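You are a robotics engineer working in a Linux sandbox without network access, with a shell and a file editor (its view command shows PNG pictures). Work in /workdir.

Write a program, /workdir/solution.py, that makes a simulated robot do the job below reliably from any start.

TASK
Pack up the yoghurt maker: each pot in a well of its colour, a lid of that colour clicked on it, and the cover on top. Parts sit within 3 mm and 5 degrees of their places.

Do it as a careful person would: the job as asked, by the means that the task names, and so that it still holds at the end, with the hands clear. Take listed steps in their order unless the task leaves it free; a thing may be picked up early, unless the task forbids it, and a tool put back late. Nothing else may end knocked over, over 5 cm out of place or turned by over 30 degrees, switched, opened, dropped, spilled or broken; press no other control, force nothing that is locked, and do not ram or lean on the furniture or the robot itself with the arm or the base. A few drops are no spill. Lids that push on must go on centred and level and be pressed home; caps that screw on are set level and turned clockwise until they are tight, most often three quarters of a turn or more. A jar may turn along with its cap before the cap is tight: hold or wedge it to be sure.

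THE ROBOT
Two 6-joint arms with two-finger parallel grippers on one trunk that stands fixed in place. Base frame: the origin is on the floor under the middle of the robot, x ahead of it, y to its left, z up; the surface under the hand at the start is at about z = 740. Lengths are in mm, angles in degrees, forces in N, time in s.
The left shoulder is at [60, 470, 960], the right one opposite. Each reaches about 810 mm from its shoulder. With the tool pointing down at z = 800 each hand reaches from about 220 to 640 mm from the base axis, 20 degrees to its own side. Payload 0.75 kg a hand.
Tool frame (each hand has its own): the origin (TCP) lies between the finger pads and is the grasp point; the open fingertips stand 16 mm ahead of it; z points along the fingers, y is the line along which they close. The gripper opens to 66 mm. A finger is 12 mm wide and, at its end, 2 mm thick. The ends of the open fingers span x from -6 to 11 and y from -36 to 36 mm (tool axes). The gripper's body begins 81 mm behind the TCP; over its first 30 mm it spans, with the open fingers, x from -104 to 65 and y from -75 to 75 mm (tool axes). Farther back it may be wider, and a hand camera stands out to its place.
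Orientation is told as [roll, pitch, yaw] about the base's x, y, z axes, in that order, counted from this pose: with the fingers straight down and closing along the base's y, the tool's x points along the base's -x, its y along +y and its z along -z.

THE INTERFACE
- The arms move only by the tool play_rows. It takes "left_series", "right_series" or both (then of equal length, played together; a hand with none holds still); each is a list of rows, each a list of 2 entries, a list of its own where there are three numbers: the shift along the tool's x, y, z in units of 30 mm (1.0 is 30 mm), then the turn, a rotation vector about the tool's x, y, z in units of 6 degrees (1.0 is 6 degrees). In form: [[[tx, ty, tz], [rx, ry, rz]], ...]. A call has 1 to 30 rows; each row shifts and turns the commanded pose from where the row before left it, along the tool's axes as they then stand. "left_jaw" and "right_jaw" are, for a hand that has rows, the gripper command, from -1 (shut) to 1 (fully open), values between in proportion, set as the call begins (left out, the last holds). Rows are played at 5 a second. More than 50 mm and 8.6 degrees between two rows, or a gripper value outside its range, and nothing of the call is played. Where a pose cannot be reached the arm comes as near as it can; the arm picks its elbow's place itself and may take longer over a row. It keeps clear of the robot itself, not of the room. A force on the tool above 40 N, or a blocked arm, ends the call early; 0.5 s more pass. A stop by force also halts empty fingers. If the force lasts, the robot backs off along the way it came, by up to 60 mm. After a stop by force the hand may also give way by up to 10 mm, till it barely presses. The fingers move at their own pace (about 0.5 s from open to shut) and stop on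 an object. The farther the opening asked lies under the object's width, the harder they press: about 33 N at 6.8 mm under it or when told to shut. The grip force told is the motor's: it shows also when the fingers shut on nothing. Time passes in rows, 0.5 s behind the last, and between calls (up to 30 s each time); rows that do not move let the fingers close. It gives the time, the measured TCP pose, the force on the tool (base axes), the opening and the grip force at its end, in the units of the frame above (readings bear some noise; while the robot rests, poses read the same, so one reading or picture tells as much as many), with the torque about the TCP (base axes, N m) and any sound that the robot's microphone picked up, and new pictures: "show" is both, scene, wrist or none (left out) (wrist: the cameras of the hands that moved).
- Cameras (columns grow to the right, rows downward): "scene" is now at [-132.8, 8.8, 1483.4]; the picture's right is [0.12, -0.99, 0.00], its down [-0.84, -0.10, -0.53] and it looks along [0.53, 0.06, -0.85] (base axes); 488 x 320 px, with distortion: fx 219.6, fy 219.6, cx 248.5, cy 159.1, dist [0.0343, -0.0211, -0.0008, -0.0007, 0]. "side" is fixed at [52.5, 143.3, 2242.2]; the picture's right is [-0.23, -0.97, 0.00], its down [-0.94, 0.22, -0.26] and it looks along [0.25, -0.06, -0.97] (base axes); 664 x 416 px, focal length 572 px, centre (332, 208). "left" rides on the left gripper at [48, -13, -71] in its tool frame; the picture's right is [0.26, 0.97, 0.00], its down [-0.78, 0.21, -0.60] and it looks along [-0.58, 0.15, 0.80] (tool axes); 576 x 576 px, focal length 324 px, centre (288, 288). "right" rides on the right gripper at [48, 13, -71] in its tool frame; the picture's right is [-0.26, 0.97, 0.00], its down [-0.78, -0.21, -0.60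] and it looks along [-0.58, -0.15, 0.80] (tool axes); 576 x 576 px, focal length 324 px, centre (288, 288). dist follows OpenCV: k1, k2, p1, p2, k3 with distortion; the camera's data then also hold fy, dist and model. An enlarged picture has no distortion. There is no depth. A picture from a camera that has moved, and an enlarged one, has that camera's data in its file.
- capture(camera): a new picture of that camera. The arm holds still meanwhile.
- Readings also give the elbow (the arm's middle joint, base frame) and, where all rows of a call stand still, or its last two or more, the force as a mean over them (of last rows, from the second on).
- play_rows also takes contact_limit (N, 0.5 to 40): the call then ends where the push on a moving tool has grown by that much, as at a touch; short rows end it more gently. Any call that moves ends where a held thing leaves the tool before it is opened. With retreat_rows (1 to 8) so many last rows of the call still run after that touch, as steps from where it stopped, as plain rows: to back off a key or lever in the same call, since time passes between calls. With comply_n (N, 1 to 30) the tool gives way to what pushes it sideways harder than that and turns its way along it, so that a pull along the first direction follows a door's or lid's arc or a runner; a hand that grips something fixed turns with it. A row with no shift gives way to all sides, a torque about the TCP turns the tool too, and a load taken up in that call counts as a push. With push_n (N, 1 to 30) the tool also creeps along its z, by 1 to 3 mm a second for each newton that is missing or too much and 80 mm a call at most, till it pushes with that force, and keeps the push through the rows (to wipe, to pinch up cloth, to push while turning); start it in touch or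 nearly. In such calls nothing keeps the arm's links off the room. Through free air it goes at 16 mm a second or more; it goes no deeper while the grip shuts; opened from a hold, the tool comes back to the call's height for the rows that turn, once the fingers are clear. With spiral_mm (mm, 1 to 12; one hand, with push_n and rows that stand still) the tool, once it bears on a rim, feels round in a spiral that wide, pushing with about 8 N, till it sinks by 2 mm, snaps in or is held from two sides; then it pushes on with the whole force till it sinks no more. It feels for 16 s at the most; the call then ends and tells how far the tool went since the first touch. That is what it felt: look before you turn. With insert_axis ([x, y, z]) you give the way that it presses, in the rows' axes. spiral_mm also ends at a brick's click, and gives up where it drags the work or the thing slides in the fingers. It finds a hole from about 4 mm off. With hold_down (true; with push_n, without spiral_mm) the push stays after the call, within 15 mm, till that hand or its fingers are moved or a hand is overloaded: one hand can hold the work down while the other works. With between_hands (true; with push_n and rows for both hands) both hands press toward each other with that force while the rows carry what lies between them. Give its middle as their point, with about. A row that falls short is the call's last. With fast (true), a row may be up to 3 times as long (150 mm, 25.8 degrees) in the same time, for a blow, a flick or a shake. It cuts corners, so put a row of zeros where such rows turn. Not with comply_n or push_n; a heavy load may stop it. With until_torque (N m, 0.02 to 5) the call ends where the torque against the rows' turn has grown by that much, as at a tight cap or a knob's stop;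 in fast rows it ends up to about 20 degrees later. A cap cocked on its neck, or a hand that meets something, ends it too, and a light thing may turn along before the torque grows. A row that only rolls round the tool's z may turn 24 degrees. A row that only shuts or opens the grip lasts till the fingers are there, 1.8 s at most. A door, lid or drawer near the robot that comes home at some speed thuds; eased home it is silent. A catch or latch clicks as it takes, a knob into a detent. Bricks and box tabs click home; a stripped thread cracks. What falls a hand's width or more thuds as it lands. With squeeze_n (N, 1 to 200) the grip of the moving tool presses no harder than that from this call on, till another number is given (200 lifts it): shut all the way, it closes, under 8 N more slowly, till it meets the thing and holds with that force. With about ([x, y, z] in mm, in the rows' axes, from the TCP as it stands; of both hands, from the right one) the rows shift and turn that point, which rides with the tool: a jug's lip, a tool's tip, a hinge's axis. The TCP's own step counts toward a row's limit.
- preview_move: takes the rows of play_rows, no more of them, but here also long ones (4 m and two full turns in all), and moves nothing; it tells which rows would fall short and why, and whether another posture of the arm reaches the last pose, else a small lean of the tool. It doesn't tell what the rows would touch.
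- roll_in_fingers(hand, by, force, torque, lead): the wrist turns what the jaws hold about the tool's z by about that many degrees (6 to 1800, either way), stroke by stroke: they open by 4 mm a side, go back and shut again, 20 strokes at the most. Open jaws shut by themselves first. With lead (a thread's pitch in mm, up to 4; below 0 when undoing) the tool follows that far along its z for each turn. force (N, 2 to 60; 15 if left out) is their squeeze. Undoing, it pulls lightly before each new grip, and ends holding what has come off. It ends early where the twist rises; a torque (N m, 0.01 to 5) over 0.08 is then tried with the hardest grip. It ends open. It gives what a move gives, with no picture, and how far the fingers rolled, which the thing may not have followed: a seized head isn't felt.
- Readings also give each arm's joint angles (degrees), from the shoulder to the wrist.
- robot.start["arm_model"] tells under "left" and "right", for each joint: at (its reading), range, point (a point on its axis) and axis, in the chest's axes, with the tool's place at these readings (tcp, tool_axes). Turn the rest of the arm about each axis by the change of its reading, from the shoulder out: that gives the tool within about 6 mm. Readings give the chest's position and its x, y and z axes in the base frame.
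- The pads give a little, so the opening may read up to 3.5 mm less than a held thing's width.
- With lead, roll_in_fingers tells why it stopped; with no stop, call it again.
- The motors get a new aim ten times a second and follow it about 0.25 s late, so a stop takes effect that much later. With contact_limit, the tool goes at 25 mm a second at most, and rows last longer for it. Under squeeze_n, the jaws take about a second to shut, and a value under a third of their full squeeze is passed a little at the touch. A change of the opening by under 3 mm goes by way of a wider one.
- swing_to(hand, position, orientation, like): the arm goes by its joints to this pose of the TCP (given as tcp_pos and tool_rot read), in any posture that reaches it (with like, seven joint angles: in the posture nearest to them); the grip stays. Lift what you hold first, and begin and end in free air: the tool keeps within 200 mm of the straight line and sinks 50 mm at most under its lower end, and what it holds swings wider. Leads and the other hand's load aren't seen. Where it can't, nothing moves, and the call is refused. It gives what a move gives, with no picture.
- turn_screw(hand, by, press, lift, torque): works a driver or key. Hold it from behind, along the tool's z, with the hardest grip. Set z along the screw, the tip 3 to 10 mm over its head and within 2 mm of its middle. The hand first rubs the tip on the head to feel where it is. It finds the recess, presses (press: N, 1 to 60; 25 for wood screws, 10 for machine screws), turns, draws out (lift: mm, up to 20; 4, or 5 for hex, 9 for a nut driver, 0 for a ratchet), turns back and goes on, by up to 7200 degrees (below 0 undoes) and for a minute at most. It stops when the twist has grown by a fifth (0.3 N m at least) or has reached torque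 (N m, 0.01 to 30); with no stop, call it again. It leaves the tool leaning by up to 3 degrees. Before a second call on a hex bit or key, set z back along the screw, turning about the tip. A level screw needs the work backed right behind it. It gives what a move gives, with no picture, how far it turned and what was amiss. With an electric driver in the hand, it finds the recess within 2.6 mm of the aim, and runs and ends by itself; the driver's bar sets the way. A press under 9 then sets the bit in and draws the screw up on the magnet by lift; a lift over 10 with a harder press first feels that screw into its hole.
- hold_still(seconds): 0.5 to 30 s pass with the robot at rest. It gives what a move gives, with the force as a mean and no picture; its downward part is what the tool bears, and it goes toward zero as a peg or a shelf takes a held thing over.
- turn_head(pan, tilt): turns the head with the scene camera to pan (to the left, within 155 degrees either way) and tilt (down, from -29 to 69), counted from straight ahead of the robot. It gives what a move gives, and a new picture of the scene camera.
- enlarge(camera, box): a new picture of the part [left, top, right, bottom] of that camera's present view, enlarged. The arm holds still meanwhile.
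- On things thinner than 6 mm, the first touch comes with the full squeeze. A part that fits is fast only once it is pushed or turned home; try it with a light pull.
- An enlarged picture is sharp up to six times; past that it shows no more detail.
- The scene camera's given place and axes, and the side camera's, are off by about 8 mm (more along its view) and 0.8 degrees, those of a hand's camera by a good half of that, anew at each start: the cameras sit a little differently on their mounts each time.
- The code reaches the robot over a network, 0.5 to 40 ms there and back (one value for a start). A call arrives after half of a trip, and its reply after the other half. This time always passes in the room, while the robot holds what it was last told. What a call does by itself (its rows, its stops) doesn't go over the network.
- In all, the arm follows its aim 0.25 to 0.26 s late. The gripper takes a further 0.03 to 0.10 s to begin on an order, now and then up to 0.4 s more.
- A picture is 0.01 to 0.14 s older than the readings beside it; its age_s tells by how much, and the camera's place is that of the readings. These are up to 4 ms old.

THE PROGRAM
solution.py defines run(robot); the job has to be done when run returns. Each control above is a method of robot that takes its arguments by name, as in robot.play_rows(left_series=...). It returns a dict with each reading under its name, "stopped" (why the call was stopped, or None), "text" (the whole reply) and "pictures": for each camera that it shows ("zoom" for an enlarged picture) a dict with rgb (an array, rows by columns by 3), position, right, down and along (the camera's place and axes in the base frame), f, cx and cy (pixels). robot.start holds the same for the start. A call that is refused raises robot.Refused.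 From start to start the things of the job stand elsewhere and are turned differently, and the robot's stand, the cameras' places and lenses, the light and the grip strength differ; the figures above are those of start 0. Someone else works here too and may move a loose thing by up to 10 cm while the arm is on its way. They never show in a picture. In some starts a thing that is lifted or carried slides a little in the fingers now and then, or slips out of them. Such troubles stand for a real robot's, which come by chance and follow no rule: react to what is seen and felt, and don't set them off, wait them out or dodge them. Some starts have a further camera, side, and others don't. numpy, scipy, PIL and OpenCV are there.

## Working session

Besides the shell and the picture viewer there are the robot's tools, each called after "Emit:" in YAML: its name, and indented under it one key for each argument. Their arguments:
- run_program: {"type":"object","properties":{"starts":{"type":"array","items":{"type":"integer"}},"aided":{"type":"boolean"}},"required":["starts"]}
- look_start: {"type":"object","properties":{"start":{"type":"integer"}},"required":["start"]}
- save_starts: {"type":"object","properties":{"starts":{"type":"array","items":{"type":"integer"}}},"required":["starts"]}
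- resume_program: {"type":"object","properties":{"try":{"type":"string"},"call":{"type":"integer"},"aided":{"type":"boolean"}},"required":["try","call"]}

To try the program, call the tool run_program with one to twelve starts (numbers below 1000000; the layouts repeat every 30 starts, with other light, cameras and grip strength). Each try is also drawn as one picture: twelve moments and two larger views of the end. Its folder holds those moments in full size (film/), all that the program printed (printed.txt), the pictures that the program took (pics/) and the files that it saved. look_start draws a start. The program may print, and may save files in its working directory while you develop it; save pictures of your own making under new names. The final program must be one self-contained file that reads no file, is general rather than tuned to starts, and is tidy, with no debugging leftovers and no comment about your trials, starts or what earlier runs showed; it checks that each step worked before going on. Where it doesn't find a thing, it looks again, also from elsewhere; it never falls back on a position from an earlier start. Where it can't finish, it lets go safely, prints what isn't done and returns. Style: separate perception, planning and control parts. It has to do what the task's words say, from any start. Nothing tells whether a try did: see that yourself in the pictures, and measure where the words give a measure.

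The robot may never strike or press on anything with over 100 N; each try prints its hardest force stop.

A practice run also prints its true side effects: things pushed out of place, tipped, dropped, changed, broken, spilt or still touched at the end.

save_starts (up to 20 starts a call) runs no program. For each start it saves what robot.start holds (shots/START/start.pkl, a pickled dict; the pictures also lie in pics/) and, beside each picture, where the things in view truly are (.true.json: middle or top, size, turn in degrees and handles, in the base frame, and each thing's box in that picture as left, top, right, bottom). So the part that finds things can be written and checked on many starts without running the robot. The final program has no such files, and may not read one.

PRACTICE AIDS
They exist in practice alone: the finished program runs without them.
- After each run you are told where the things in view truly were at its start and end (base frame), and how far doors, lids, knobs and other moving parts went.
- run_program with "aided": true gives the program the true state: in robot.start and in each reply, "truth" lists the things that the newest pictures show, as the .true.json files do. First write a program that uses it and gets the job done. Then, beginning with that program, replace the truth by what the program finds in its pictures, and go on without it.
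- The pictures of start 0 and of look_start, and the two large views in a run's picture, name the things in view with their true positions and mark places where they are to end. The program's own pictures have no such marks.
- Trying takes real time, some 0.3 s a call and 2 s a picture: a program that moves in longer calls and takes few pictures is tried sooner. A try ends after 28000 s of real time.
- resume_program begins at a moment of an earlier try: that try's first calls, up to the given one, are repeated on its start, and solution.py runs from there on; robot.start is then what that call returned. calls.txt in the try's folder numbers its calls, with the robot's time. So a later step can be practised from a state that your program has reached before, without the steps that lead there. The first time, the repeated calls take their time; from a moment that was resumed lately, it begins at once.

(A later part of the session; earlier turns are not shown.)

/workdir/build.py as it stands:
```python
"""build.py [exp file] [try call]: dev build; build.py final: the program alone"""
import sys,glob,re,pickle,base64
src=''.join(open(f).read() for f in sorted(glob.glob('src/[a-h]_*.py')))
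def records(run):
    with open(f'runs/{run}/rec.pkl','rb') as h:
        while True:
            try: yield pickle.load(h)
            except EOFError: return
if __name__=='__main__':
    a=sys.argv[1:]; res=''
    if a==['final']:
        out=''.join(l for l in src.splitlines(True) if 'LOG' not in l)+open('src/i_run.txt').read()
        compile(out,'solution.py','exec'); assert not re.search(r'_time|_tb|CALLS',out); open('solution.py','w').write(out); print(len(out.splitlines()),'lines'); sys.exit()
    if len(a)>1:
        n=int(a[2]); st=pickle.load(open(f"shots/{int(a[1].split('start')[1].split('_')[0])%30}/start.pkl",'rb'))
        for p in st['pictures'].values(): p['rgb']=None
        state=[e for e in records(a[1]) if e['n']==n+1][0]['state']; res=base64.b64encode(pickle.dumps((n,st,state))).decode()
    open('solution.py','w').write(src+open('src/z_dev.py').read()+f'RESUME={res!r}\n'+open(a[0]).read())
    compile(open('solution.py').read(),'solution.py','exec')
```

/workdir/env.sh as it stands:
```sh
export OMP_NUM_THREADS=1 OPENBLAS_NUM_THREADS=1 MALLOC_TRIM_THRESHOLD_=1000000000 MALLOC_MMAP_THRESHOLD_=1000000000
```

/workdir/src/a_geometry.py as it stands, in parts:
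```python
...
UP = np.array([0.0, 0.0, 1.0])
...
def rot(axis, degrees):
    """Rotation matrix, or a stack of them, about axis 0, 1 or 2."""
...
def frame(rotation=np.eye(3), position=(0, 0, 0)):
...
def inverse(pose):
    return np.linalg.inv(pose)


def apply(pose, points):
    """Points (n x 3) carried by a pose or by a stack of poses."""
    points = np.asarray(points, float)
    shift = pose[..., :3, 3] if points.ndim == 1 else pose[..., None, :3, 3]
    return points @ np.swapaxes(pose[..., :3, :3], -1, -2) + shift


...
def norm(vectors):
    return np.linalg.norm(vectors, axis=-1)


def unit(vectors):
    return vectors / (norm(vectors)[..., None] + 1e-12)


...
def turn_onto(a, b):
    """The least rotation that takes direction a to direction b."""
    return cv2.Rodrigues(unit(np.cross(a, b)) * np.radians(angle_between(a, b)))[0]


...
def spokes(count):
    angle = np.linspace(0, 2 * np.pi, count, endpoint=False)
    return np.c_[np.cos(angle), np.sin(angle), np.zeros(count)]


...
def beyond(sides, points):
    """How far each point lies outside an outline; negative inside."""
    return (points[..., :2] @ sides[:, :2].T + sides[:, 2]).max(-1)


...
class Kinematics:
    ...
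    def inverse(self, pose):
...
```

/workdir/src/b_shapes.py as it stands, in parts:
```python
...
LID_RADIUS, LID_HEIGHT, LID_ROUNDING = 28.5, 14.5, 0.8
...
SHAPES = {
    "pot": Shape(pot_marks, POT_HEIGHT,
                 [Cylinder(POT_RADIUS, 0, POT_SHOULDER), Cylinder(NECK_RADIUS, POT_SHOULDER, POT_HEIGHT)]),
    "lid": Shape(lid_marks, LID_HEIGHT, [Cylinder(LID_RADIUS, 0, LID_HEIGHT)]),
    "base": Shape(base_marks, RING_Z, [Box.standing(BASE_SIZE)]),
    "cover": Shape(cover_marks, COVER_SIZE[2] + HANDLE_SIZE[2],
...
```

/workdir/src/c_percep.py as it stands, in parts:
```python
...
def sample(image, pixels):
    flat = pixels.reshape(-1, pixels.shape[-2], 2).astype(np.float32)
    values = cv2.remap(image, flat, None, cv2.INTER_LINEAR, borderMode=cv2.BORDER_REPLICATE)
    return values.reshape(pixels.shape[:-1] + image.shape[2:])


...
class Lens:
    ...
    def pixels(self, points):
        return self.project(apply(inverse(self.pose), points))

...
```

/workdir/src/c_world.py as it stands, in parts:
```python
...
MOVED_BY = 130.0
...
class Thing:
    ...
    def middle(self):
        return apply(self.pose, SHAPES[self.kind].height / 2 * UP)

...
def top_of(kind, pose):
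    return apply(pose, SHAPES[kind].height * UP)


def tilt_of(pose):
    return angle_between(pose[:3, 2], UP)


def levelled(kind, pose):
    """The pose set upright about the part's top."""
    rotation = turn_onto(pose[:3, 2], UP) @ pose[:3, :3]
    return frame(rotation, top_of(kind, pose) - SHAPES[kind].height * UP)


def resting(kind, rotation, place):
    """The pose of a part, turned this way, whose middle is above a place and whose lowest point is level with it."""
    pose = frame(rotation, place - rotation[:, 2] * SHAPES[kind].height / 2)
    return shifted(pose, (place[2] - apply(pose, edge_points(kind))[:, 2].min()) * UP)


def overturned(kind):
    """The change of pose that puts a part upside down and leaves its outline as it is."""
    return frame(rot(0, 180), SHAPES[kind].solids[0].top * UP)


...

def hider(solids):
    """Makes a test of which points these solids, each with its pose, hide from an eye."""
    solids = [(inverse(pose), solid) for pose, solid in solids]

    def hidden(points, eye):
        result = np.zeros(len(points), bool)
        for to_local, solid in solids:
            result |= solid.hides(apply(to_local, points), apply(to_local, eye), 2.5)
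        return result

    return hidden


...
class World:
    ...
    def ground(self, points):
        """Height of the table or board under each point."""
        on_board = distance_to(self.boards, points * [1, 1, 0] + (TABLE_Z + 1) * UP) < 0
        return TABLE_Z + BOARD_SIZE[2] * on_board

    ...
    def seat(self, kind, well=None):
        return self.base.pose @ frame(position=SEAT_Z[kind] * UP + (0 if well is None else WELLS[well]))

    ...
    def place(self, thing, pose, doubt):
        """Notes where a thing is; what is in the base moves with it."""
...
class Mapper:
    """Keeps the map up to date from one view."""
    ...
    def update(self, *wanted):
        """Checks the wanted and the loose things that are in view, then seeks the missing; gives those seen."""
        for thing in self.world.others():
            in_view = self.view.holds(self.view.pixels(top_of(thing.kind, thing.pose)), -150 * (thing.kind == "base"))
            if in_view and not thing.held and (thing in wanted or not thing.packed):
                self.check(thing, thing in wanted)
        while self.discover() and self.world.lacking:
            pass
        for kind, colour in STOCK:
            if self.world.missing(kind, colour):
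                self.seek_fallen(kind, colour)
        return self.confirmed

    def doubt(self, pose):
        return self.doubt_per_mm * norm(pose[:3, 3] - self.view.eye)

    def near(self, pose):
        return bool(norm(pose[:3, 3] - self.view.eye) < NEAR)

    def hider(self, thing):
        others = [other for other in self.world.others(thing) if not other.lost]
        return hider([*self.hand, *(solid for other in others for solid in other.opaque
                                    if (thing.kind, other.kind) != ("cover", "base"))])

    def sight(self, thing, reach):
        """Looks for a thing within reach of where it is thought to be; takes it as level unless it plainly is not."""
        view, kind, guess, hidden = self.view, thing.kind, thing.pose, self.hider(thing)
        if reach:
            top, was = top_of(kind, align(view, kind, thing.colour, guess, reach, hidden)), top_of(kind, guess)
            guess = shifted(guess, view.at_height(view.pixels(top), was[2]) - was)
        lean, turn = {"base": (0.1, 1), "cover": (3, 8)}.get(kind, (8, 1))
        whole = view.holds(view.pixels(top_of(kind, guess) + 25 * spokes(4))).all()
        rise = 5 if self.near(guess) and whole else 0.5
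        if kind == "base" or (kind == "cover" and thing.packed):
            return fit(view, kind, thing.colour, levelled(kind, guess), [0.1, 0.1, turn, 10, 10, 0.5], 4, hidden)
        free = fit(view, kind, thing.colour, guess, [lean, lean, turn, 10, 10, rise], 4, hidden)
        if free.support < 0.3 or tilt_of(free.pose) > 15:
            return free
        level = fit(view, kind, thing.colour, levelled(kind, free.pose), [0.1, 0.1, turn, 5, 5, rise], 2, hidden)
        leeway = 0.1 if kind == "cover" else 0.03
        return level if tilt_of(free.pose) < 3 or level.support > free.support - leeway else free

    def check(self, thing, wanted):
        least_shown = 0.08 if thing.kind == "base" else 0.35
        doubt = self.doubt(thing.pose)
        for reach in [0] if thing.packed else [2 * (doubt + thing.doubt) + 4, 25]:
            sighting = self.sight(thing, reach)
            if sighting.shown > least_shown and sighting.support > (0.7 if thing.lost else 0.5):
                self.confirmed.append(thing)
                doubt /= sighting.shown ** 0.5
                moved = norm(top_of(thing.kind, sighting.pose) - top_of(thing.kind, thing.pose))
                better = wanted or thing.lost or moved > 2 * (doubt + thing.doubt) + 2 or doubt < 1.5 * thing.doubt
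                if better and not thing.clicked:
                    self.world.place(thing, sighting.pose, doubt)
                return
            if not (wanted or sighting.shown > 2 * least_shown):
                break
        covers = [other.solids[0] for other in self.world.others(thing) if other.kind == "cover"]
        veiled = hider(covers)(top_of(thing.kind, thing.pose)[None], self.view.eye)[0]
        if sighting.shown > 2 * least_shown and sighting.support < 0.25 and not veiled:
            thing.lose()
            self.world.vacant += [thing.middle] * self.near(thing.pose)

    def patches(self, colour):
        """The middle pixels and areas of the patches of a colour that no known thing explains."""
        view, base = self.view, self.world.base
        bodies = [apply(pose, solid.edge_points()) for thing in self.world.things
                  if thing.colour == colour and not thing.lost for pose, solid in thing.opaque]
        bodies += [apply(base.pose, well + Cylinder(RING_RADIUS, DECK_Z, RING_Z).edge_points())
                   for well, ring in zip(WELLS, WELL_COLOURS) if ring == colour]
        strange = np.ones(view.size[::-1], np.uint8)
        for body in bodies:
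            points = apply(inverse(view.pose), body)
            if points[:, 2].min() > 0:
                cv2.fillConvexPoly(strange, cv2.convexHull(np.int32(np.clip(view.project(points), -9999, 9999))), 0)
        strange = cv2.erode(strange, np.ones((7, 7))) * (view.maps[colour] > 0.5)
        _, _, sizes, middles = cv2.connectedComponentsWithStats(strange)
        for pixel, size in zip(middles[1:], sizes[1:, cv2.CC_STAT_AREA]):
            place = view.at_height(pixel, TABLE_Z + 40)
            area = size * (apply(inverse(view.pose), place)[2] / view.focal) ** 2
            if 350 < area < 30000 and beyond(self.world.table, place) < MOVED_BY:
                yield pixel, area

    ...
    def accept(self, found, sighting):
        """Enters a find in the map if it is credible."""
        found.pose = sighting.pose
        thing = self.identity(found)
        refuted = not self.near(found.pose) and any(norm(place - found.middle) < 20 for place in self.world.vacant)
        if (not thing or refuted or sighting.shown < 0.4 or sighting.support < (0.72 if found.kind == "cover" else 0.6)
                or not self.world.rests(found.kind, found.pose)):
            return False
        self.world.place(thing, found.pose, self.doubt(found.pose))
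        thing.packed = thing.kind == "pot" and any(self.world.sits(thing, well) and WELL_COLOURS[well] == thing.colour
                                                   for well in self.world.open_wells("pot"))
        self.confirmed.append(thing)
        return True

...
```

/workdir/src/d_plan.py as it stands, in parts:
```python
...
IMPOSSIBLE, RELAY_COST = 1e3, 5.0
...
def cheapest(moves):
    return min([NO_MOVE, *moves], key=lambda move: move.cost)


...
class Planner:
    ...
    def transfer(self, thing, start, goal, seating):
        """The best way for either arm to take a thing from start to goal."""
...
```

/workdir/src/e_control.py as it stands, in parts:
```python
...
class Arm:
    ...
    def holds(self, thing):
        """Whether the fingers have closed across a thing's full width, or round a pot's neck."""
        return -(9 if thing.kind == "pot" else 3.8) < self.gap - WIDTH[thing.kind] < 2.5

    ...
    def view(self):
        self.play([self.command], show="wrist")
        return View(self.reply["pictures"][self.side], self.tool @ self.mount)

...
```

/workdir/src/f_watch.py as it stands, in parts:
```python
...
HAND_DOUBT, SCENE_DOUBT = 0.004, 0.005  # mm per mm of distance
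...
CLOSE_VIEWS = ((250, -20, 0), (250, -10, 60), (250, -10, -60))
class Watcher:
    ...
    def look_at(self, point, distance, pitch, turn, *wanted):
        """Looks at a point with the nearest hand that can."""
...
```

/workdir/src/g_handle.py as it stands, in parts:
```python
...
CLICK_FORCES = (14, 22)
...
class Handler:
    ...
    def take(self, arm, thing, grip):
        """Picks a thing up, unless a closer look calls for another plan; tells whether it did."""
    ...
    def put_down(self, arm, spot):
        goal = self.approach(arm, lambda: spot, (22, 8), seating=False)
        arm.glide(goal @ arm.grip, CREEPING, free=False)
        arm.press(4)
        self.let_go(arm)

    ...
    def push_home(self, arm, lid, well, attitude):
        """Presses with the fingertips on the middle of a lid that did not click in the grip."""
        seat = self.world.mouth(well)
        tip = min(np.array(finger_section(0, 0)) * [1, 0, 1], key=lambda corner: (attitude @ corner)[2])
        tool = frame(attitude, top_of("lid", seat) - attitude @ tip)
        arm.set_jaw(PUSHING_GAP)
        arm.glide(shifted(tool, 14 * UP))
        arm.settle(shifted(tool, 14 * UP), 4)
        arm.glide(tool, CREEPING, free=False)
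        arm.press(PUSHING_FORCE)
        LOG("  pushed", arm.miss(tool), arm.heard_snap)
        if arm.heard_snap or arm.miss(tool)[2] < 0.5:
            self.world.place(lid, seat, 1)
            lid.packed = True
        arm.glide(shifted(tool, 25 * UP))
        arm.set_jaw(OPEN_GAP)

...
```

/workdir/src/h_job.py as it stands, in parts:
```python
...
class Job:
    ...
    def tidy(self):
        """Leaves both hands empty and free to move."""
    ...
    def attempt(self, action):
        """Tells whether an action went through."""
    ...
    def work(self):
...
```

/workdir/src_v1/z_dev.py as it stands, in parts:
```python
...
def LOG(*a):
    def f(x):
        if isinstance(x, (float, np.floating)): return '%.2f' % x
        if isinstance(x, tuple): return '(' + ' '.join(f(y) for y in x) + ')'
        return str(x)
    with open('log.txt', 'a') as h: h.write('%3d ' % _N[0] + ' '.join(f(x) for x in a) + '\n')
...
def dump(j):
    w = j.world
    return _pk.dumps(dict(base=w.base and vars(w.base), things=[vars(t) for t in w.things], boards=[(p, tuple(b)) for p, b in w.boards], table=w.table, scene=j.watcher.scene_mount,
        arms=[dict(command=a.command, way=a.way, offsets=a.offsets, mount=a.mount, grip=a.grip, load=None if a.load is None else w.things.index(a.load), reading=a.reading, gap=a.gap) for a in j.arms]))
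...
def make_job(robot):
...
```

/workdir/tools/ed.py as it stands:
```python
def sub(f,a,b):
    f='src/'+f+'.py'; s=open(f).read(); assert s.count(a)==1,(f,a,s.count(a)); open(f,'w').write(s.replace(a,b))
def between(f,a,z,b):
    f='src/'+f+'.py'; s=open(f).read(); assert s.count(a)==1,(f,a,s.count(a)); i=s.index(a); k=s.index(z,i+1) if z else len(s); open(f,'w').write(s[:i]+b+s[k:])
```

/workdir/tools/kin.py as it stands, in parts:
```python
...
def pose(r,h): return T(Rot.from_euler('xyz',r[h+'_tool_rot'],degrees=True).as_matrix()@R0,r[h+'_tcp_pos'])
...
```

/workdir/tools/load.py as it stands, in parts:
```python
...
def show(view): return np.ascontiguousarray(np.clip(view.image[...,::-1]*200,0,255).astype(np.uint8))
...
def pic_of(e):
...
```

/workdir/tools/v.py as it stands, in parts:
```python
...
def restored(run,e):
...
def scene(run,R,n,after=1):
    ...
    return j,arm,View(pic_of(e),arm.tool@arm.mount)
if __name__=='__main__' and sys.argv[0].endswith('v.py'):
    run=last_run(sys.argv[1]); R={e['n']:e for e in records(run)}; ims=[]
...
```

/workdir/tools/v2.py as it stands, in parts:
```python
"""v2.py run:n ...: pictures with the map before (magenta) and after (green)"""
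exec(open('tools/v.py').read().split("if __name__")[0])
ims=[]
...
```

View /workdir/views/a.png

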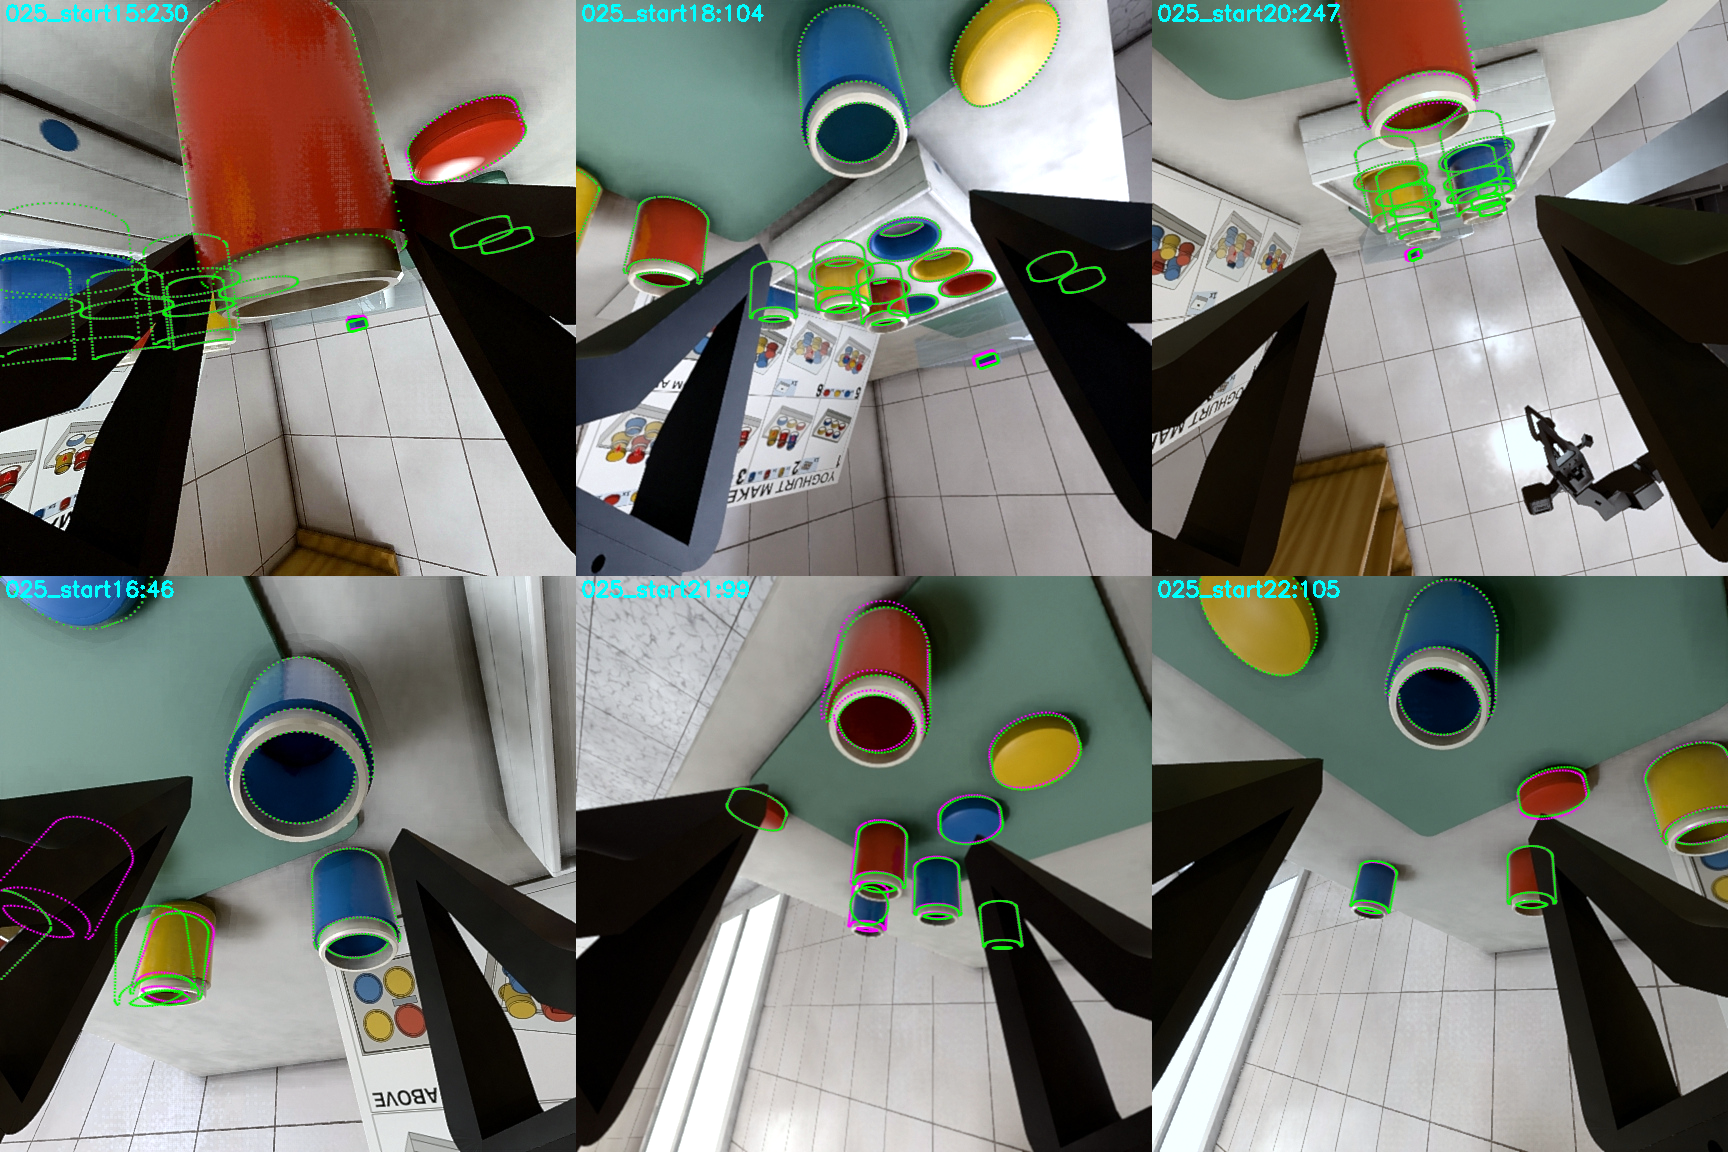

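```bash
cd /workdir && . ./env.sh && cat > /tmp/e.py <<'E'
import sys; sys.path[:0]=['tools']
from ed import *
sub('c_world','if in_view and not thing.held and (thing in wanted or not thing.packed):','if in_view and not thing.held and (thing in wanted or (self.plain(thing.middle) and not thing.packed)):')
sub('c_world','''    def hider(self, thing):
''','''    def plain(self, point):
        """Whether the line of sight is steep enough to tell how far off a point is."""
        return unit(self.view.eye - point)[2] > 0.4

    def hider(self, thing):
''')
sub('c_world','if 350 < area < 30000 and beyond(self.world.table, place) < MOVED_BY:','if 350 < area < 30000 and self.plain(place) and beyond(self.world.table, place) < MOVED_BY:')
sub('c_world','''        if (not thing or refuted or''','''        refuted |= any(hider(found.opaque)(other.middle[None], self.view.eye)[0]
                       for other in self.confirmed if other.colour == found.colour and not other.packed)
        if (not thing or refuted or''')
E
python /tmp/e.py
cat > sc2.py <<'E'
def run(robot):
    global MOST_STEPS, CLICK_FORCES
    MOST_STEPS=4; CLICK_FORCES=(2,)
    j=make_job(robot)
    try: j.work()
    except Exception: LOG(_tb.format_exc()); print('CRASH')
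E
python build.py sc2.py 025_start16 282; ./L 025_start16 | grep MOVE | tail -7
```

```text
240 MOVE left red lid 5 False 1.45 -0.00
261 MOVE right red lid None ([420. -20. 748.] 0.00) 7.85 -0.00
283 MOVE left red lid 1 False 2.02 15.00
309 MOVE left yellow lid 4 False 1.55 -0.00
331 MOVE left yellow lid 0 False 2.78 -10.00
357 MOVE left blue lid 3 False 2.12 -0.00
383 MOVE left cover None False 0.56 -0.00
```

```bash
cd /workdir && . ./env.sh && python build.py sc2.py 025_start16 283
```

```text
(no output)
```

Emit:
resume_program:
  try: "025_start16"
  call: 283

```text
start 16: the simulator could not run this start; take another
```

```bash
cd /workdir && ./L 027_start16 | grep -v "look\|in hand"
```

```text
cat: /workdir/runs/027_start16/log.txt: No such file or directory
```

```bash
cd /workdir && ls runs | tail -3; ls -la runs/027* ; df -h /workdir /tmp | cat; du -sh runs; free -m
```

```text
025_start23
026_start21
027_start16
total 132
drwxr-xr-x  3 agent agent   4096 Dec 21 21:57 .
drwxr-xr-x 54 agent agent   4096 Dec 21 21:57 ..
drwxr-xr-x  2 agent agent   4096 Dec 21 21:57 .link
-rw-r--r--  1 agent agent      0 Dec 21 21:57 printed.txt
-rw-r--r--  1 agent agent 120089 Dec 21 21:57 solution.py
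Filesystem      Size  Used Avail Use% Mounted on
/dev/vda        252G  4.1G   78G   6% /
/dev/vda        252G  4.1G   78G   6% /
2.4G	runs
               total        used        free      shared  buff/cache   available
Mem:            3987         283        3774          13         106        3704
Swap:              0           0           0
```

```bash
cd /workdir && . ./env.sh && ./L 025_start23 | grep MOVE | tail -8; python build.py sc2.py 025_start23 $(./L 025_start23 | grep MOVE | grep lid | head -1 | awk '{print $1}')
```

```text
192 MOVE left yellow lid 0 False 1.83 -0.00
216 MOVE left red lid 1 False 1.64 -0.00
241 MOVE left blue lid 2 False 1.97 7.00
264 MOVE left blue lid 3 False 3.43 7.00
284 MOVE left yellow lid 4 False 2.46 7.00
308 MOVE right red lid None ([410. -10. 748.] 0.00) 8.36 -20.00
335 MOVE left red lid 5 False 1.76 7.00
362 MOVE left cover None False 1.11 -0.00
```

Emit:
resume_program:
  try: "025_start23"
  call: 192

```text
start 23: the program ran to its end; ended at 556 s after 117 calls; force stops 0; side effects: none; picture: runs/028_start23/film.png
truly, at the start (base frame, mm): yoghurt maker base middle [469.0, 280.0, 767.0], turned -90.0 degrees; yoghurt pot middle [364.0, 6.0, 782.0], turned 132.0 degrees; yoghurt pot middle [361.0, -206.0, 774.0], turned -44.0 degrees; yoghurt pot middle [625.0, 306.0, 774.0], turned 111.0 degrees; yoghurt pot middle [374.0, 103.0, 782.0], turned -105.0 degrees; yoghurt pot middle [580.0, 100.0, 782.0], turned -91.0 degrees; yoghurt pot middle [324.0, -92.0, 782.0], turned 118.0 degrees; clear cover middle [511.0, 662.0, 790.0], turned 112.0 degrees; pot lid middle [334.0, 581.0, 756.0], turned -106.0 degrees; pot lid middle [457.0, 102.0, 756.0], turned 19.0 degrees; pot lid middle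 [335.0, 725.0, 753.0], turned -91.0 degrees; pot lid middle [456.0, 16.0, 756.0], turned 78.0 degrees; pot lid middle [556.0, -180.0, 752.0], turned 90.0 degrees; pot lid middle [531.0, 447.0, 756.0], turned -99.0 degrees; parts board middle [444.0, -11.0, 744.0], turned -93.0 degrees; parts board middle [449.0, 570.0, 744.0], turned -90.0 degrees
truly, at the end (base frame, mm): yoghurt maker base middle [469.0, 280.0, 767.0], turned -90.0 degrees; yoghurt pot middle [508.0, 280.0, 796.0], turned 145.0 degrees; yoghurt pot middle [430.0, 280.0, 796.0], turned -32.0 degrees; yoghurt pot middle [429.0, 210.0, 796.0], turned 147.0 degrees; yoghurt pot middle [507.0, 350.0, 796.0], turned -100.0 degrees; yoghurt pot middle [430.0, 349.0, 796.0], turned -104.0 degrees; yoghurt pot middle [507.0, 210.0, 796.0], turned 153.0 degrees; clear cover middle [511.0, 662.0, 790.0], turned 112.0 degrees; pot lid middle [508.0, 280.0, 830.0], turned -161.0 degrees; pot lid middle [507.0, 210.0, 830.0], turned 62.0 degrees; pot lid middle [429.0, 210.0, 830.0], turned -158.0 degrees; pot lid middle [507.0, 350.0, 830.0], turned 92.0 degrees; pot lid middle [556.0, -180.0, 752.0], turned 90.0 degrees; pot lid middle [531.0, 447.0, 756.0], turned -99.0 degrees
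```

```bash
cd /workdir && ./L 028_start23 | grep -v "look\|in hand"
```

```text
192 MOVE left yellow lid 0 False 1.83 -0.00
199   gap 55.70 [ 0.08  0.79 -1.08] [457.03 103.5  749.19] 0.02
205   settled 1 [-0.3  -0.59  0.19]
206   enter [ 1.77 -0.61  7.15]
210   pressed 2 [ 1.49 -1.03  4.84] False
216   settled 1 [-0.56 -0.35  0.56]
217   enter [0.12 0.25 5.45]
219   pressed 2 [-2.02  0.73  1.13] False
229   pushed [-0.07 -0.74  1.45] True
231   left [-0.   -0.    0.    0.63  0.36 -0.  ] True
231 MOVE left red lid 1 False 1.64 -0.00
239   gap 55.90 [ 0.19 -0.43 -0.49] [332.7  582.1  748.04] 0.01
245   settled 1 [ 0.01 -0.04 -2.  ]
246   enter [ 1.82 -0.8   4.46]
248   pressed 2 [0.53 0.54 0.29] False
259   pushed [-0.88 -0.03  1.28] True
261   left [-0.   -0.   -0.    0.33  0.28 -0.  ] True
261 MOVE left blue lid 2 False 1.97 7.00
269   gap 55.90 [ 0.14  1.15 -1.46] [455.94  17.3  749.08] 0.02
277   settled 3 [ 0.18 -0.55 -0.22]
278   enter [-0.45 -0.    0.71]
280   pressed 2 [-0.21 -0.22 -0.28] True
285   left [ 0.   -0.   55.45  0.15  0.12 -0.  ] True
285 MOVE left blue lid 3 False 3.43 7.00
294   gap 56.00 [ 1.49 -0.8  -0.32] [333.89 724.26 744.23] 10.48
300   settled 1 [-0.09  0.19 -0.19]
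301   enter [-0.61  0.33  2.52]
303   pressed 2 [-1.19  1.   -0.07] True
308   left [ 0.    0.   54.91  0.26  0.39 -0.  ] True
309 END ['yellow lid', 'red lid', 'cover']
```

```bash
cd /workdir && . ./env.sh && sed -i 's/if arm.heard_snap or arm.miss(tool)\[2\] < 0.5:/if arm.heard_snap or arm.miss(tool)[2] < 2.5:/' src/g_handle.py && cat > sc1.py <<'E'
def reorient(j,t,rotation):
    """stages a test: puts a thing down in another attitude"""
    w,P,H=j.world,j.planner,j.handler
    for _ in range(4):
        spots=[s[:3,3] for s in islice(P.spots(t,w.seat(t.kind,1)),6)]
        goals=[resting(t.kind,rot(2,yaw)@rotation,s) for s in spots for yaw in range(0,360 if rotation[2,2]>-.9 else 1,45)]
        def cost(g):
            m=P.transfer(t,t.pose,g,False)._replace(spot=g)
            if m.cost<IMPOSSIBLE and abs(rotation[2,2])<.5 and t.kind=='lid': m=m._replace(cost=m.cost+P.transfer(t,g,resting(t.kind,rot(1,180),g[:3,3]*[1,1,0]+w.ground(g[:3,3])*UP),False).cost)
            return m
        m=cheapest(cost(g) for g in goals); LOG('STAGE',str(t),m.cost,m.spot is not None and m.spot[:3,3])
        if m.cost>=IMPOSSIBLE: return False
        if H.take(m.arm,t,m.grip): H.put_down(m.arm,m.spot); LOG('STAGED',t.middle,tilt_of(t.pose)); return True
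def views(j,t):
    for v in CLOSE_VIEWS+((170,0,0),(170,-30,0),(200,20,0)): j.watcher.look_at(t.middle,*v,t)
def run(robot):
    j=make_job(robot); w=j.world
    try:
        for c in range(3):
            l=min((t for t in w.things if t.kind=='lid' and t.colour==c),key=lambda t:norm(t.middle-[450,100,740]))
            j.attempt(lambda:reorient(j,l,rot(1,90))); j.tidy()
            j.attempt(lambda:reorient(j,l,rot(1,180))); j.tidy(); views(j,l)
    except Exception: LOG(_tb.format_exc()); print('CRASH')
E
python build.py sc1.py 025_start23 192
```

```text
(no output)
```

Emit:
resume_program:
  try: "025_start23"
  call: 192

```text
start 23: the program ran to its end; ended at 775 s after 158 calls; force stops 0; side effects: none; picture: runs/029_start23/film.png
truly, at the start (base frame, mm): yoghurt maker base middle [469.0, 280.0, 767.0], turned -90.0 degrees; yoghurt pot middle [364.0, 6.0, 782.0], turned 132.0 degrees; yoghurt pot middle [361.0, -206.0, 774.0], turned -44.0 degrees; yoghurt pot middle [625.0, 306.0, 774.0], turned 111.0 degrees; yoghurt pot middle [374.0, 103.0, 782.0], turned -105.0 degrees; yoghurt pot middle [580.0, 100.0, 782.0], turned -91.0 degrees; yoghurt pot middle [324.0, -92.0, 782.0], turned 118.0 degrees; clear cover middle [511.0, 662.0, 790.0], turned 112.0 degrees; pot lid middle [334.0, 581.0, 756.0], turned -106.0 degrees; pot lid middle [457.0, 102.0, 756.0], turned 19.0 degrees; pot lid middle [335.0, 725.0, 753.0], turned -91.0 degrees; pot lid middle [456.0, 16.0, 756.0], turned 78.0 degrees; pot lid middle [556.0, -180.0, 752.0], turned 90.0 degrees; pot lid middle [531.0, 447.0, 756.0], turned -99.0 degrees; parts board middle [444.0, -11.0, 744.0], turned -93.0 degrees; parts board middle [449.0, 570.0, 744.0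], turned -90.0 degrees
truly, at the end (base frame, mm): yoghurt maker base middle [469.0, 280.0, 767.0], turned -90.0 degrees; yoghurt pot middle [508.0, 280.0, 796.0], turned 145.0 degrees; yoghurt pot middle [430.0, 280.0, 796.0], turned -32.0 degrees; yoghurt pot middle [431.0, 210.0, 796.0], turned 147.0 degrees; yoghurt pot middle [507.0, 350.0, 796.0], turned -100.0 degrees; yoghurt pot middle [509.0, 209.0, 796.0], turned 153.0 degrees; clear cover middle [511.0, 662.0, 790.0], turned 112.0 degrees; pot lid middle [334.0, 581.0, 756.0], turned -106.0 degrees; pot lid middle [384.0, -26.0, 756.0], turned 148.0 degrees; pot lid middle [335.0, 725.0, 753.0], turned -91.0 degrees; pot lid middle [358.0, 79.0, 756.0], turned -27.0 degrees; pot lid middle [344.0, -102.0, 756.0], turned 119.0 degrees; pot lid middle [531.0, 447.0, 756.0], turned -99.0 degrees; parts board middle [444.0, -11.0, 744.0], turned -93.0 degrees
```

```bash
cd /workdir && ./L 029_start23 130 | grep -v "in hand\|settled"
```

```text
192 STAGE red lid 5.90 [ 355.13 -105.13  776.5 ]
195   look 0.2s 2 red lid [-4.9  1.7 -4.5] tilt 7
198   look 0.1s 1 red lid [-0.7 -0.7  1. ] tilt 10
204   gap 55.70 [-0.77 -0.54 -0.67] [ 553.54 -178.79  741.26] 9.90
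206   look 0.0s 0
218   look 0.1s 1 red lid [ 1.8  0.9 -2.8] tilt 89
218 STAGED [351.45 -99.74 772.48] 88.91
218 STAGE red lid 2.92 [ 340.  -100.   762.5]
221   look 0.2s 1 red lid [ 0.6  0.7 -0.2] tilt 90
224   look 0.1s 1 red lid [-0.1 -0.4  0.1] tilt 90
226   gap 55.50 [-1.46  0.49 -1.31] [ 356.72 -104.87  772.63] 90.40
228   look 0.0s 0
240   look 0.2s 2 red lid [1.1 0.9 0.3] tilt 180
240 STAGED [342.25 -99.85 753.57] 179.80
242   look 0.3s 4 red lid [1.1 0.7 0.3] tilt 177
244   look 0.1s 1 red lid [-0.6  0.2  0.2] tilt 179
246   look 0.2s 1 red lid [0.6 0.  0.3] tilt 178
249   look 0.2s 2 red lid [ 1.2 -1.5  4. ] tilt 179
252   look 0.3s 3 red lid [-2.3  0.2 -4.8] tilt 179
255   look 0.2s 2 red lid [ 2.8 -0.8  3.5] tilt 179
255 STAGE yellow lid 7.59 [354.87   5.13 776.5 ]
258   look 0.2s 1 yellow lid [ 0.4 -0.5  0.7]
261   look 0.2s 1 yellow lid [-1.  -0.7  0.5]
263   gap 55.50 [2.68 1.96 2.5 ] [454.83 103.29 746.83] 0.09
265   look 0.1s 0
276   look 0.6s 1 yellow lid [ 17.5 -18.2 -12.8]
276 STAGED [382.71 -24.87 755.07] 0.00
276 STAGE yellow lid 1000.00 False
278   look 0.4s 4 yellow lid [0.3 1.4 0. ]
280   look 0.3s 3 yellow lid [-0.8  0.1  0.1]
282   look 0.3s 3 yellow lid [ 0.7 -0.3 -0.5]
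284   look 0.4s 4 yellow lid [-0.1  0.7  1.2]
286   look 0.3s 4 yellow lid [-0.1 -0.4 -0.6]
289   look 0.2s 3 yellow lid [0.2 0.1 4.6]
289 STAGE blue lid 8.50 [367.25  80.   776.5 ]
293   look 0.3s 1 blue lid [-2.6  0.9 -3.7]
296   look 0.3s 1 blue lid [-0.8 -1.  -0.1]
300   gap 56.00 [-0.79  0.72 -0.69] [452.84  17.73 745.62] 0.01
303   look 0.0s 0
315   look 0.2s 2 blue lid [ 0.7  0.1 -1.8] tilt 90
315 STAGED [361.8   81.78 774.56] 89.91
315 STAGE blue lid 3.86 [360.   80.  762.5]
318   look 0.3s 2 blue lid [1.9 0.2 1.7] tilt 92
321   look 0.2s 1 blue lid [-0.5 -0.3 -1.6] tilt 92
324   gap 55.60 [ 0.24 -0.98 -0.08] [370.37  81.44 775.36] 92.35
326   look 0.0s 0
338   look 0.1s 1 blue lid [-1.9 -0.7  0.8] tilt 180
338 STAGED [357.96  79.76 758.15] 179.76
340   look 0.3s 3 blue lid [ 1.3  0.8 -0.3] tilt 176
342   look 0.2s 3 blue lid [ -2.4  -3.  -13.9] tilt 174
344   look 0.2s 2 blue lid [ 1.2  3.1 13.7] tilt 179
346   look 0.3s 2 blue lid [-0.2 -0.1  0.6] tilt 180
348   look 0.4s 2 blue lid [ 0.7  0.1 -0.1] tilt 178
350   look 0.3s 3 blue lid [-0.5 -0.3 -1. ] tilt 179
```

```bash
cd /workdir && . ./env.sh && cat > /tmp/a.py <<'E'
exec(open('tools/v.py').read().split("if __name__")[0])
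run='029_start23'; R={e['n']:e for e in records(run)}; ims=[]
for ns,c in (((240,242,244,246,249,252,255,198),0),((276,278,280,282,284,286,289,261),1),((338,340,342,344,346,348,350,296),2)):
    row=[]
    for n in ns:
        j,arm,v=scene(run,R,n); im=show(v)
        t=min((t for t in j.world.things if t.kind=='lid' and t.colour==c),key=lambda t:t.middle[1]); p=np.clip(v.pixels(t.middle).astype(int),0,575); r=int(45*324/norm(v.eye-t.middle))
        row.append(cv2.resize(cv2.copyMakeBorder(im,300,300,300,300,0)[p[1]+300-r:p[1]+300+r,p[0]+300-r:p[0]+300+r],(190,190))); cv2.putText(row[-1],str(n),(2,14),0,.45,(255,255,0),1)
    ims.append(np.hstack(row))
cv2.imwrite('views/a.png',np.vstack(ims))
E
python /tmp/a.py
```

```text
(no output)
```

View /workdir/views/a.png

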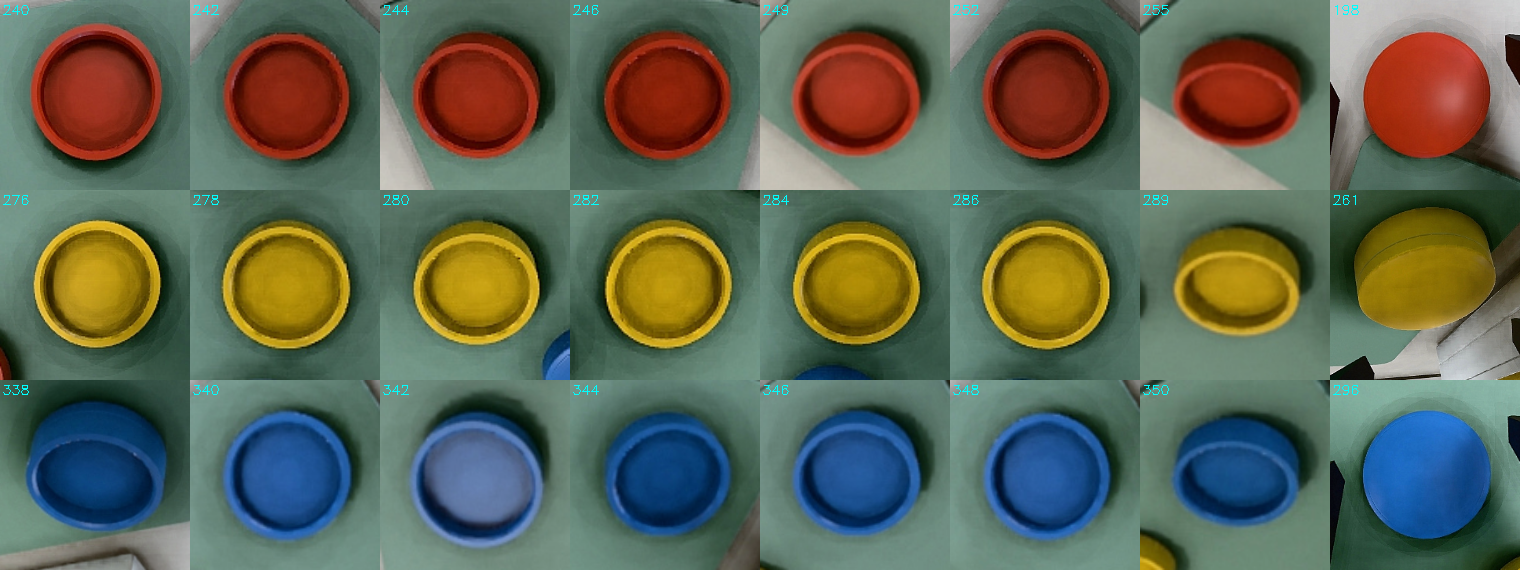

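```bash
cd /workdir && . ./env.sh && cat > /tmp/e.py <<'E'
import sys; sys.path[:0]=['tools']
from ed import *
sub('c_world','''def hider(solids):
''','''def right_way_round(view, lid, hidden):
    """A lid's outline is the same either way up; its open side shows a bright rim round a shaded hollow."""
    eye = inverse(lid)[:3, 3] if False else apply(inverse(lid), view.eye)
    return lid


def hider(solids):
''') if 0 else None
E
cat > /tmp/a.py <<'E'
exec(open('tools/v.py').read().split("if __name__")[0])
def hollow(view,pose,hidden):
    eye=apply(inverse(pose),view.eye); top=eye[2]>LID_HEIGHT/2
    rings=[apply(pose,spokes(36)*r+LID_HEIGHT*top*UP) for r in (26.4,22.3)]
    px=view.pixels(np.array(rings)); ok=view.holds(px).all(0)&~hidden(rings[0],view.eye)&~hidden(rings[1],view.eye)
    if ok.sum()<12: return None
    b=np.log(sample(view.image,px).sum(-1)+.05)
    return np.median((b[0]-b[1])[ok]),abs(unit(eye-LID_HEIGHT*top*UP)[2]),norm(eye),top
out=[]
for run in ['029_start23','024_start11']+[d[5:] for d in sorted(glob.glob('runs/025*'))]:
    R={e['n']:e for e in records(run)}
    for n,e in R.items():
        if 'show' not in e['kw'] or n+1 not in R or n<40: continue
        j,arm,v=scene(run,R,n); j0=restored(run,R[n]); M=Mapper(j.world,v,HAND_DOUBT,arm.solids)
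        for t,t0 in zip(j.world.things,j0.world.things):
            if t.kind=='lid' and not t.held and not t.lost and (t.pose!=t0.pose).any() and M.near(t.pose):
                h=hollow(v,t.pose,M.hider(t))
                if h: out.append((run,n,t.colour,*h,tilt_of(t.pose)))
pickle.dump(out,open('/tmp/h.pkl','wb'))
a=[o for o in out if o[0].startswith('025')]; print(len(a),np.percentile([o[3] for o in a],[0,1,50,99,100]))
for o in sorted(a,key=lambda o:-o[3])[:8]: print(o[:3],np.array(o[3:]))
for o in out:
    if not o[0].startswith('025') and (o[3]>.05 or o[-1]>30): print(o[0][:3],o[1:3],np.array(o[3:]),end='; ')
E
python /tmp/a.py
```

```text
788 [-0.15 -0.09  0.    0.09  0.15]
('025_start14', 363, 2) [  0.15   0.85 119.84   1.     0.02]
('025_start12', 300, 0) [  0.14   0.78 126.43   1.     0.01]
('025_start12', 252, 2) [  0.14   0.63 122.19   1.     0.03]
('025_start19', 369, 1) [  0.12   0.93 122.63   1.     0.03]
('025_start23', 221, 0) [  0.11   0.9  129.97   1.     0.01]
('025_start15', 316, 2) [  0.1    0.85 132.64   1.     0.03]
('025_start19', 294, 0) [  0.1    0.48 208.45   1.     0.27]
('025_start13', 471, 0) [  0.1    0.33 198.73   1.     1.39]
029 (218, 0) [  0.02   0.56 182.23   1.    88.91]; 029 (221, 0) [  0.67   0.79 163.7    0.    90.49]; 029 (224, 0) [ 0.71  0.88 97.9   0.   90.4 ]; 029 (240, 0) [  0.63   0.99 170.56   0.   179.8 ]; 029 (242, 0) [  0.78   0.99 243.83   0.   177.49]; 029 (244, 0) [  0.99   0.89 246.31   0.   178.95]; 029 (246, 0) [  0.72   0.93 241.45   0.   178.24]; 029 (249, 0) [  0.9    0.87 218.54   0.   179.13]; 029 (252, 0) [  0.77   0.99 208.41   0.   179.23]; 029 (255, 0) [  0.79   0.65 276.41   0.   179.36]; 029 (276, 1) [  0.77   0.99 198.87   1.     0.  ]; 029 (278, 0) [  0.78   0.99 236.81   0.   178.1 ]; 029 (278, 1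) [  0.65   0.94 258.35   1.     0.  ]; 029 (280, 0) [  0.54   0.84 249.63   0.   179.25]; 029 (280, 1) [  0.65   0.87 252.72   1.     0.01]; 029 (282, 0) [  0.9    0.94 243.73   0.   179.14]; 029 (282, 1) [  0.68   0.93 259.83   1.     0.  ]; 029 (284, 0) [  0.87   0.99 199.88   0.   175.89]; 029 (284, 1) [  0.65   0.87 235.29   1.     0.01]; 029 (286, 0) [  0.74   0.99 217.63   0.   178.32]; 029 (286, 1) [  0.63   0.94 238.55   1.     0.  ]; 029 (289, 1) [  0.44   0.66 283.77   1.     0.02]; 029 (315, 2) [  0.02   0.77 175.44   1.    89.91]; 029 (315, 1) [  0.36   0.51 233.35   1.     0.03]; 029 (318, 2) [  0.14   0.1  182.13   0.    92.01]; 029 (318, 1) [  1.08   0.91 224.42   1.     0.02]; 029 (321, 2) [ -0.01   0.08 121.8    0.    92.35]; 029 (338, 2) [  0.66   0.63 170.57   0.   179.76]; 029 (340, 2) [  0.74   0.99 245.14   0.   175.86]; 029 (340, 1) [  0.63   0.88 285.73   1.     0.01]; 029 (342, 2) [  0.26   0.92 255.46   0.   173.77]; 029 (342, 0) [  0.64   0.64 359.76   0.   178.11]; 029 (342, 1) [  0.73   0.76 301.62   1.     0.01]; 029 (344, 2) [  0.73   0.88 234.84   0.   179.1 ]; 029 (346, 2) [  0.82   0.88 222.     0.   179.57]; 029 (346, 1) [  0.54   0.69 290.04   1.     0.01]; 029 (348, 2) [  0.77   0.99 224.07   0.   177.92]; 029 (348, 1) [  0.52   0.86 268.04   1.     0.01]; 024 (94, 1) [  0.     0.79 177.08   1.    89.53]; 024 (100, 1) [ -0.02   0.02 247.64   1.    89.02]; 024 (102, 1) [  0.21   0.35 250.22   0.    91.42]; 024 (104, 1) [  0.02   0.31 249.78   1.    89.3 ]; 024 (106, 1) [  0.14   0.24 210.55   0.    91.31]; 024 (108, 1) [  0.02   0.11 207.14   1.    88.56]; 024 (114, 1) [ -0.03   0.44 183.37   1.    90.  ]; 024 (117, 1) [ -0.06   0.64 147.16   1.    90.05]; 024 (125, 1) [  0.02   0.31 242.77   1.    89.2 ]; 024 (127, 1) [ -0.     0.   217.65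   1.    89.41]; 024 (131, 1) [ -0.02   0.08 198.41   1.    88.41]; 024 (133, 1) [  0.02   0.46 238.91   1.    89.44]; 
```

```bash
cd /workdir && . ./env.sh && cat > /tmp/e.py <<'E'
import sys; sys.path[:0]=['tools']
from ed import *
sub('c_world','''def hider(solids):
''','''def right_way_round(view, lid, hidden):
    """A lid's outline is the same either way up, but its open side shows a bright rim round a shaded hollow."""
    eye = apply(inverse(lid), view.eye) - LID_HEIGHT / 2 * UP
    sees_top = eye[2] > 0
    rings = np.array([apply(lid, spokes(36) * (LID_RADIUS - inset) + LID_HEIGHT * sees_top * UP) for inset in (2.1, 6.2)])
    pixels = view.pixels(rings)
    shows = view.holds(pixels).all(0) & ~hidden(rings[0], view.eye) & ~hidden(rings[1], view.eye)
    if shows.sum() < 12 or abs(unit(eye)[2]) < 0.45 or norm(eye) > 300:
        return lid
    rim, within = np.log(sample(view.image, pixels).sum(-1) + 0.05)[:, shows]
    contrast = np.median(rim - within)
    return lid @ overturned("lid") if (contrast > 0.3 if sees_top else contrast < 0.1) else lid


def hider(solids):
''')
sub('c_world','''    """The pose set upright about the part's top."""
    rotation = turn_onto(pose[:3, 2], UP) @ pose[:3, :3]
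    return frame(rotation, top_of(kind, pose) - SHAPES[kind].height * UP)
''','''    """The pose set upright, or squarely upside down, about the part's top."""
    axis = UP if pose[2, 2] > 0 else -UP
    return frame(turn_onto(pose[:3, 2], axis) @ pose[:3, :3], top_of(kind, pose) - SHAPES[kind].height * axis)
''')
sub('c_world','''        if free.support < 0.3 or tilt_of(free.pose) > 15:
            return free
''','''        slant = min(tilt_of(free.pose), 180 - tilt_of(free.pose))
        if free.support < 0.3 or slant > 15:
            return free
''')
sub('c_world','return level if tilt_of(free.pose) < 3 or','return level if slant < 3 or')
sub('c_world','''                if better and not thing.clicked:
                    self.world.place(thing, sighting.pose, doubt)
''','''                if better and not thing.clicked:
                    self.enter(thing, sighting.pose, doubt)
''')
sub('c_world','''        self.world.place(thing, found.pose, self.doubt(found.pose))
''','''        self.enter(thing, found.pose, self.doubt(found.pose))
''')
sub('c_world','''    def check(self, thing, wanted):
''','''    def enter(self, thing, pose, doubt):
        self.world.place(thing, right_way_round(self.view, pose, self.hider(thing)) if thing.kind == "lid" else pose, doubt)

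    def check(self, thing, wanted):
''')
E
python /tmp/e.py
cat > sc2.py <<'E'
def run(robot):
    j=make_job(robot)
    for t in j.world.things:
        if t.kind=='lid' and tilt_of(t.pose)>90: t.pose=t.pose@overturned('lid')
    try: j.work()
    except Exception: LOG(_tb.format_exc()); print('CRASH')
E
python build.py sc2.py 029_start23 349; head -3 runs/029_start23/calls.txt;  tail -2 runs/029_start23/calls.txt
```

```text
1 2.8 s play_rows
2 6.8 s play_rows
3 8.0 s turn_head
349 774.6 s play_rows
350 775.4 s play_rows
```

Emit:
resume_program:
  try: "029_start23"
  call: 349

```text
start 23: the program ran to its end; ended at 1795 s after 402 calls; force stops 0; side effects: none; picture: runs/030_start23/film.png
truly, at the start (base frame, mm): yoghurt maker base middle [469.0, 280.0, 767.0], turned -90.0 degrees; yoghurt pot middle [364.0, 6.0, 782.0], turned 132.0 degrees; yoghurt pot middle [361.0, -206.0, 774.0], turned -44.0 degrees; yoghurt pot middle [625.0, 306.0, 774.0], turned 111.0 degrees; yoghurt pot middle [374.0, 103.0, 782.0], turned -105.0 degrees; yoghurt pot middle [580.0, 100.0, 782.0], turned -91.0 degrees; yoghurt pot middle [324.0, -92.0, 782.0], turned 118.0 degrees; clear cover middle [511.0, 662.0, 790.0], turned 112.0 degrees; pot lid middle [334.0, 581.0, 756.0], turned -106.0 degrees; pot lid middle [457.0, 102.0, 756.0], turned 19.0 degrees; pot lid middle [335.0, 725.0, 753.0], turned -91.0 degrees; pot lid middle [456.0, 16.0, 756.0], turned 78.0 degrees; pot lid middle [556.0, -180.0, 752.0], turned 90.0 degrees; pot lid middle [531.0, 447.0, 756.0], turned -99.0 degrees; parts board middle [444.0, -11.0, 744.0], turned -93.0 degrees; parts board middle [449.0, 570.0, 744.0], turned -90.0 degrees
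truly, at the end (base frame, mm): yoghurt maker base middle [469.0, 280.0, 767.0], turned -90.0 degrees; yoghurt pot middle [507.0, 280.0, 796.0], turned 146.0 degrees; yoghurt pot middle [430.0, 281.0, 796.0], turned -31.0 degrees; yoghurt pot middle [431.0, 210.0, 796.0], turned 147.0 degrees; yoghurt pot middle [507.0, 350.0, 796.0], turned -99.0 degrees; yoghurt pot middle [429.0, 350.0, 796.0], turned -104.0 degrees; yoghurt pot middle [508.0, 209.0, 796.0], turned 153.0 degrees; clear cover middle [470.0, 279.0, 828.0], turned -90.0 degrees; pot lid middle [507.0, 280.0, 830.0], turned -162.0 degrees; pot lid middle [430.0, 281.0, 830.0], turned -93.0 degrees; pot lid middle [507.0, 350.0, 830.0], turned -140.0 degrees; pot lid middle [431.0, 210.0, 830.0], turned -111.0 degrees; pot lid middle [429.0, 350.0, 830.0], turned -16.0 degrees; pot lid middle [508.0, 209.0, 830.0], turned -53.0 degrees
Setback: the blue lid does not sit in its place.
```

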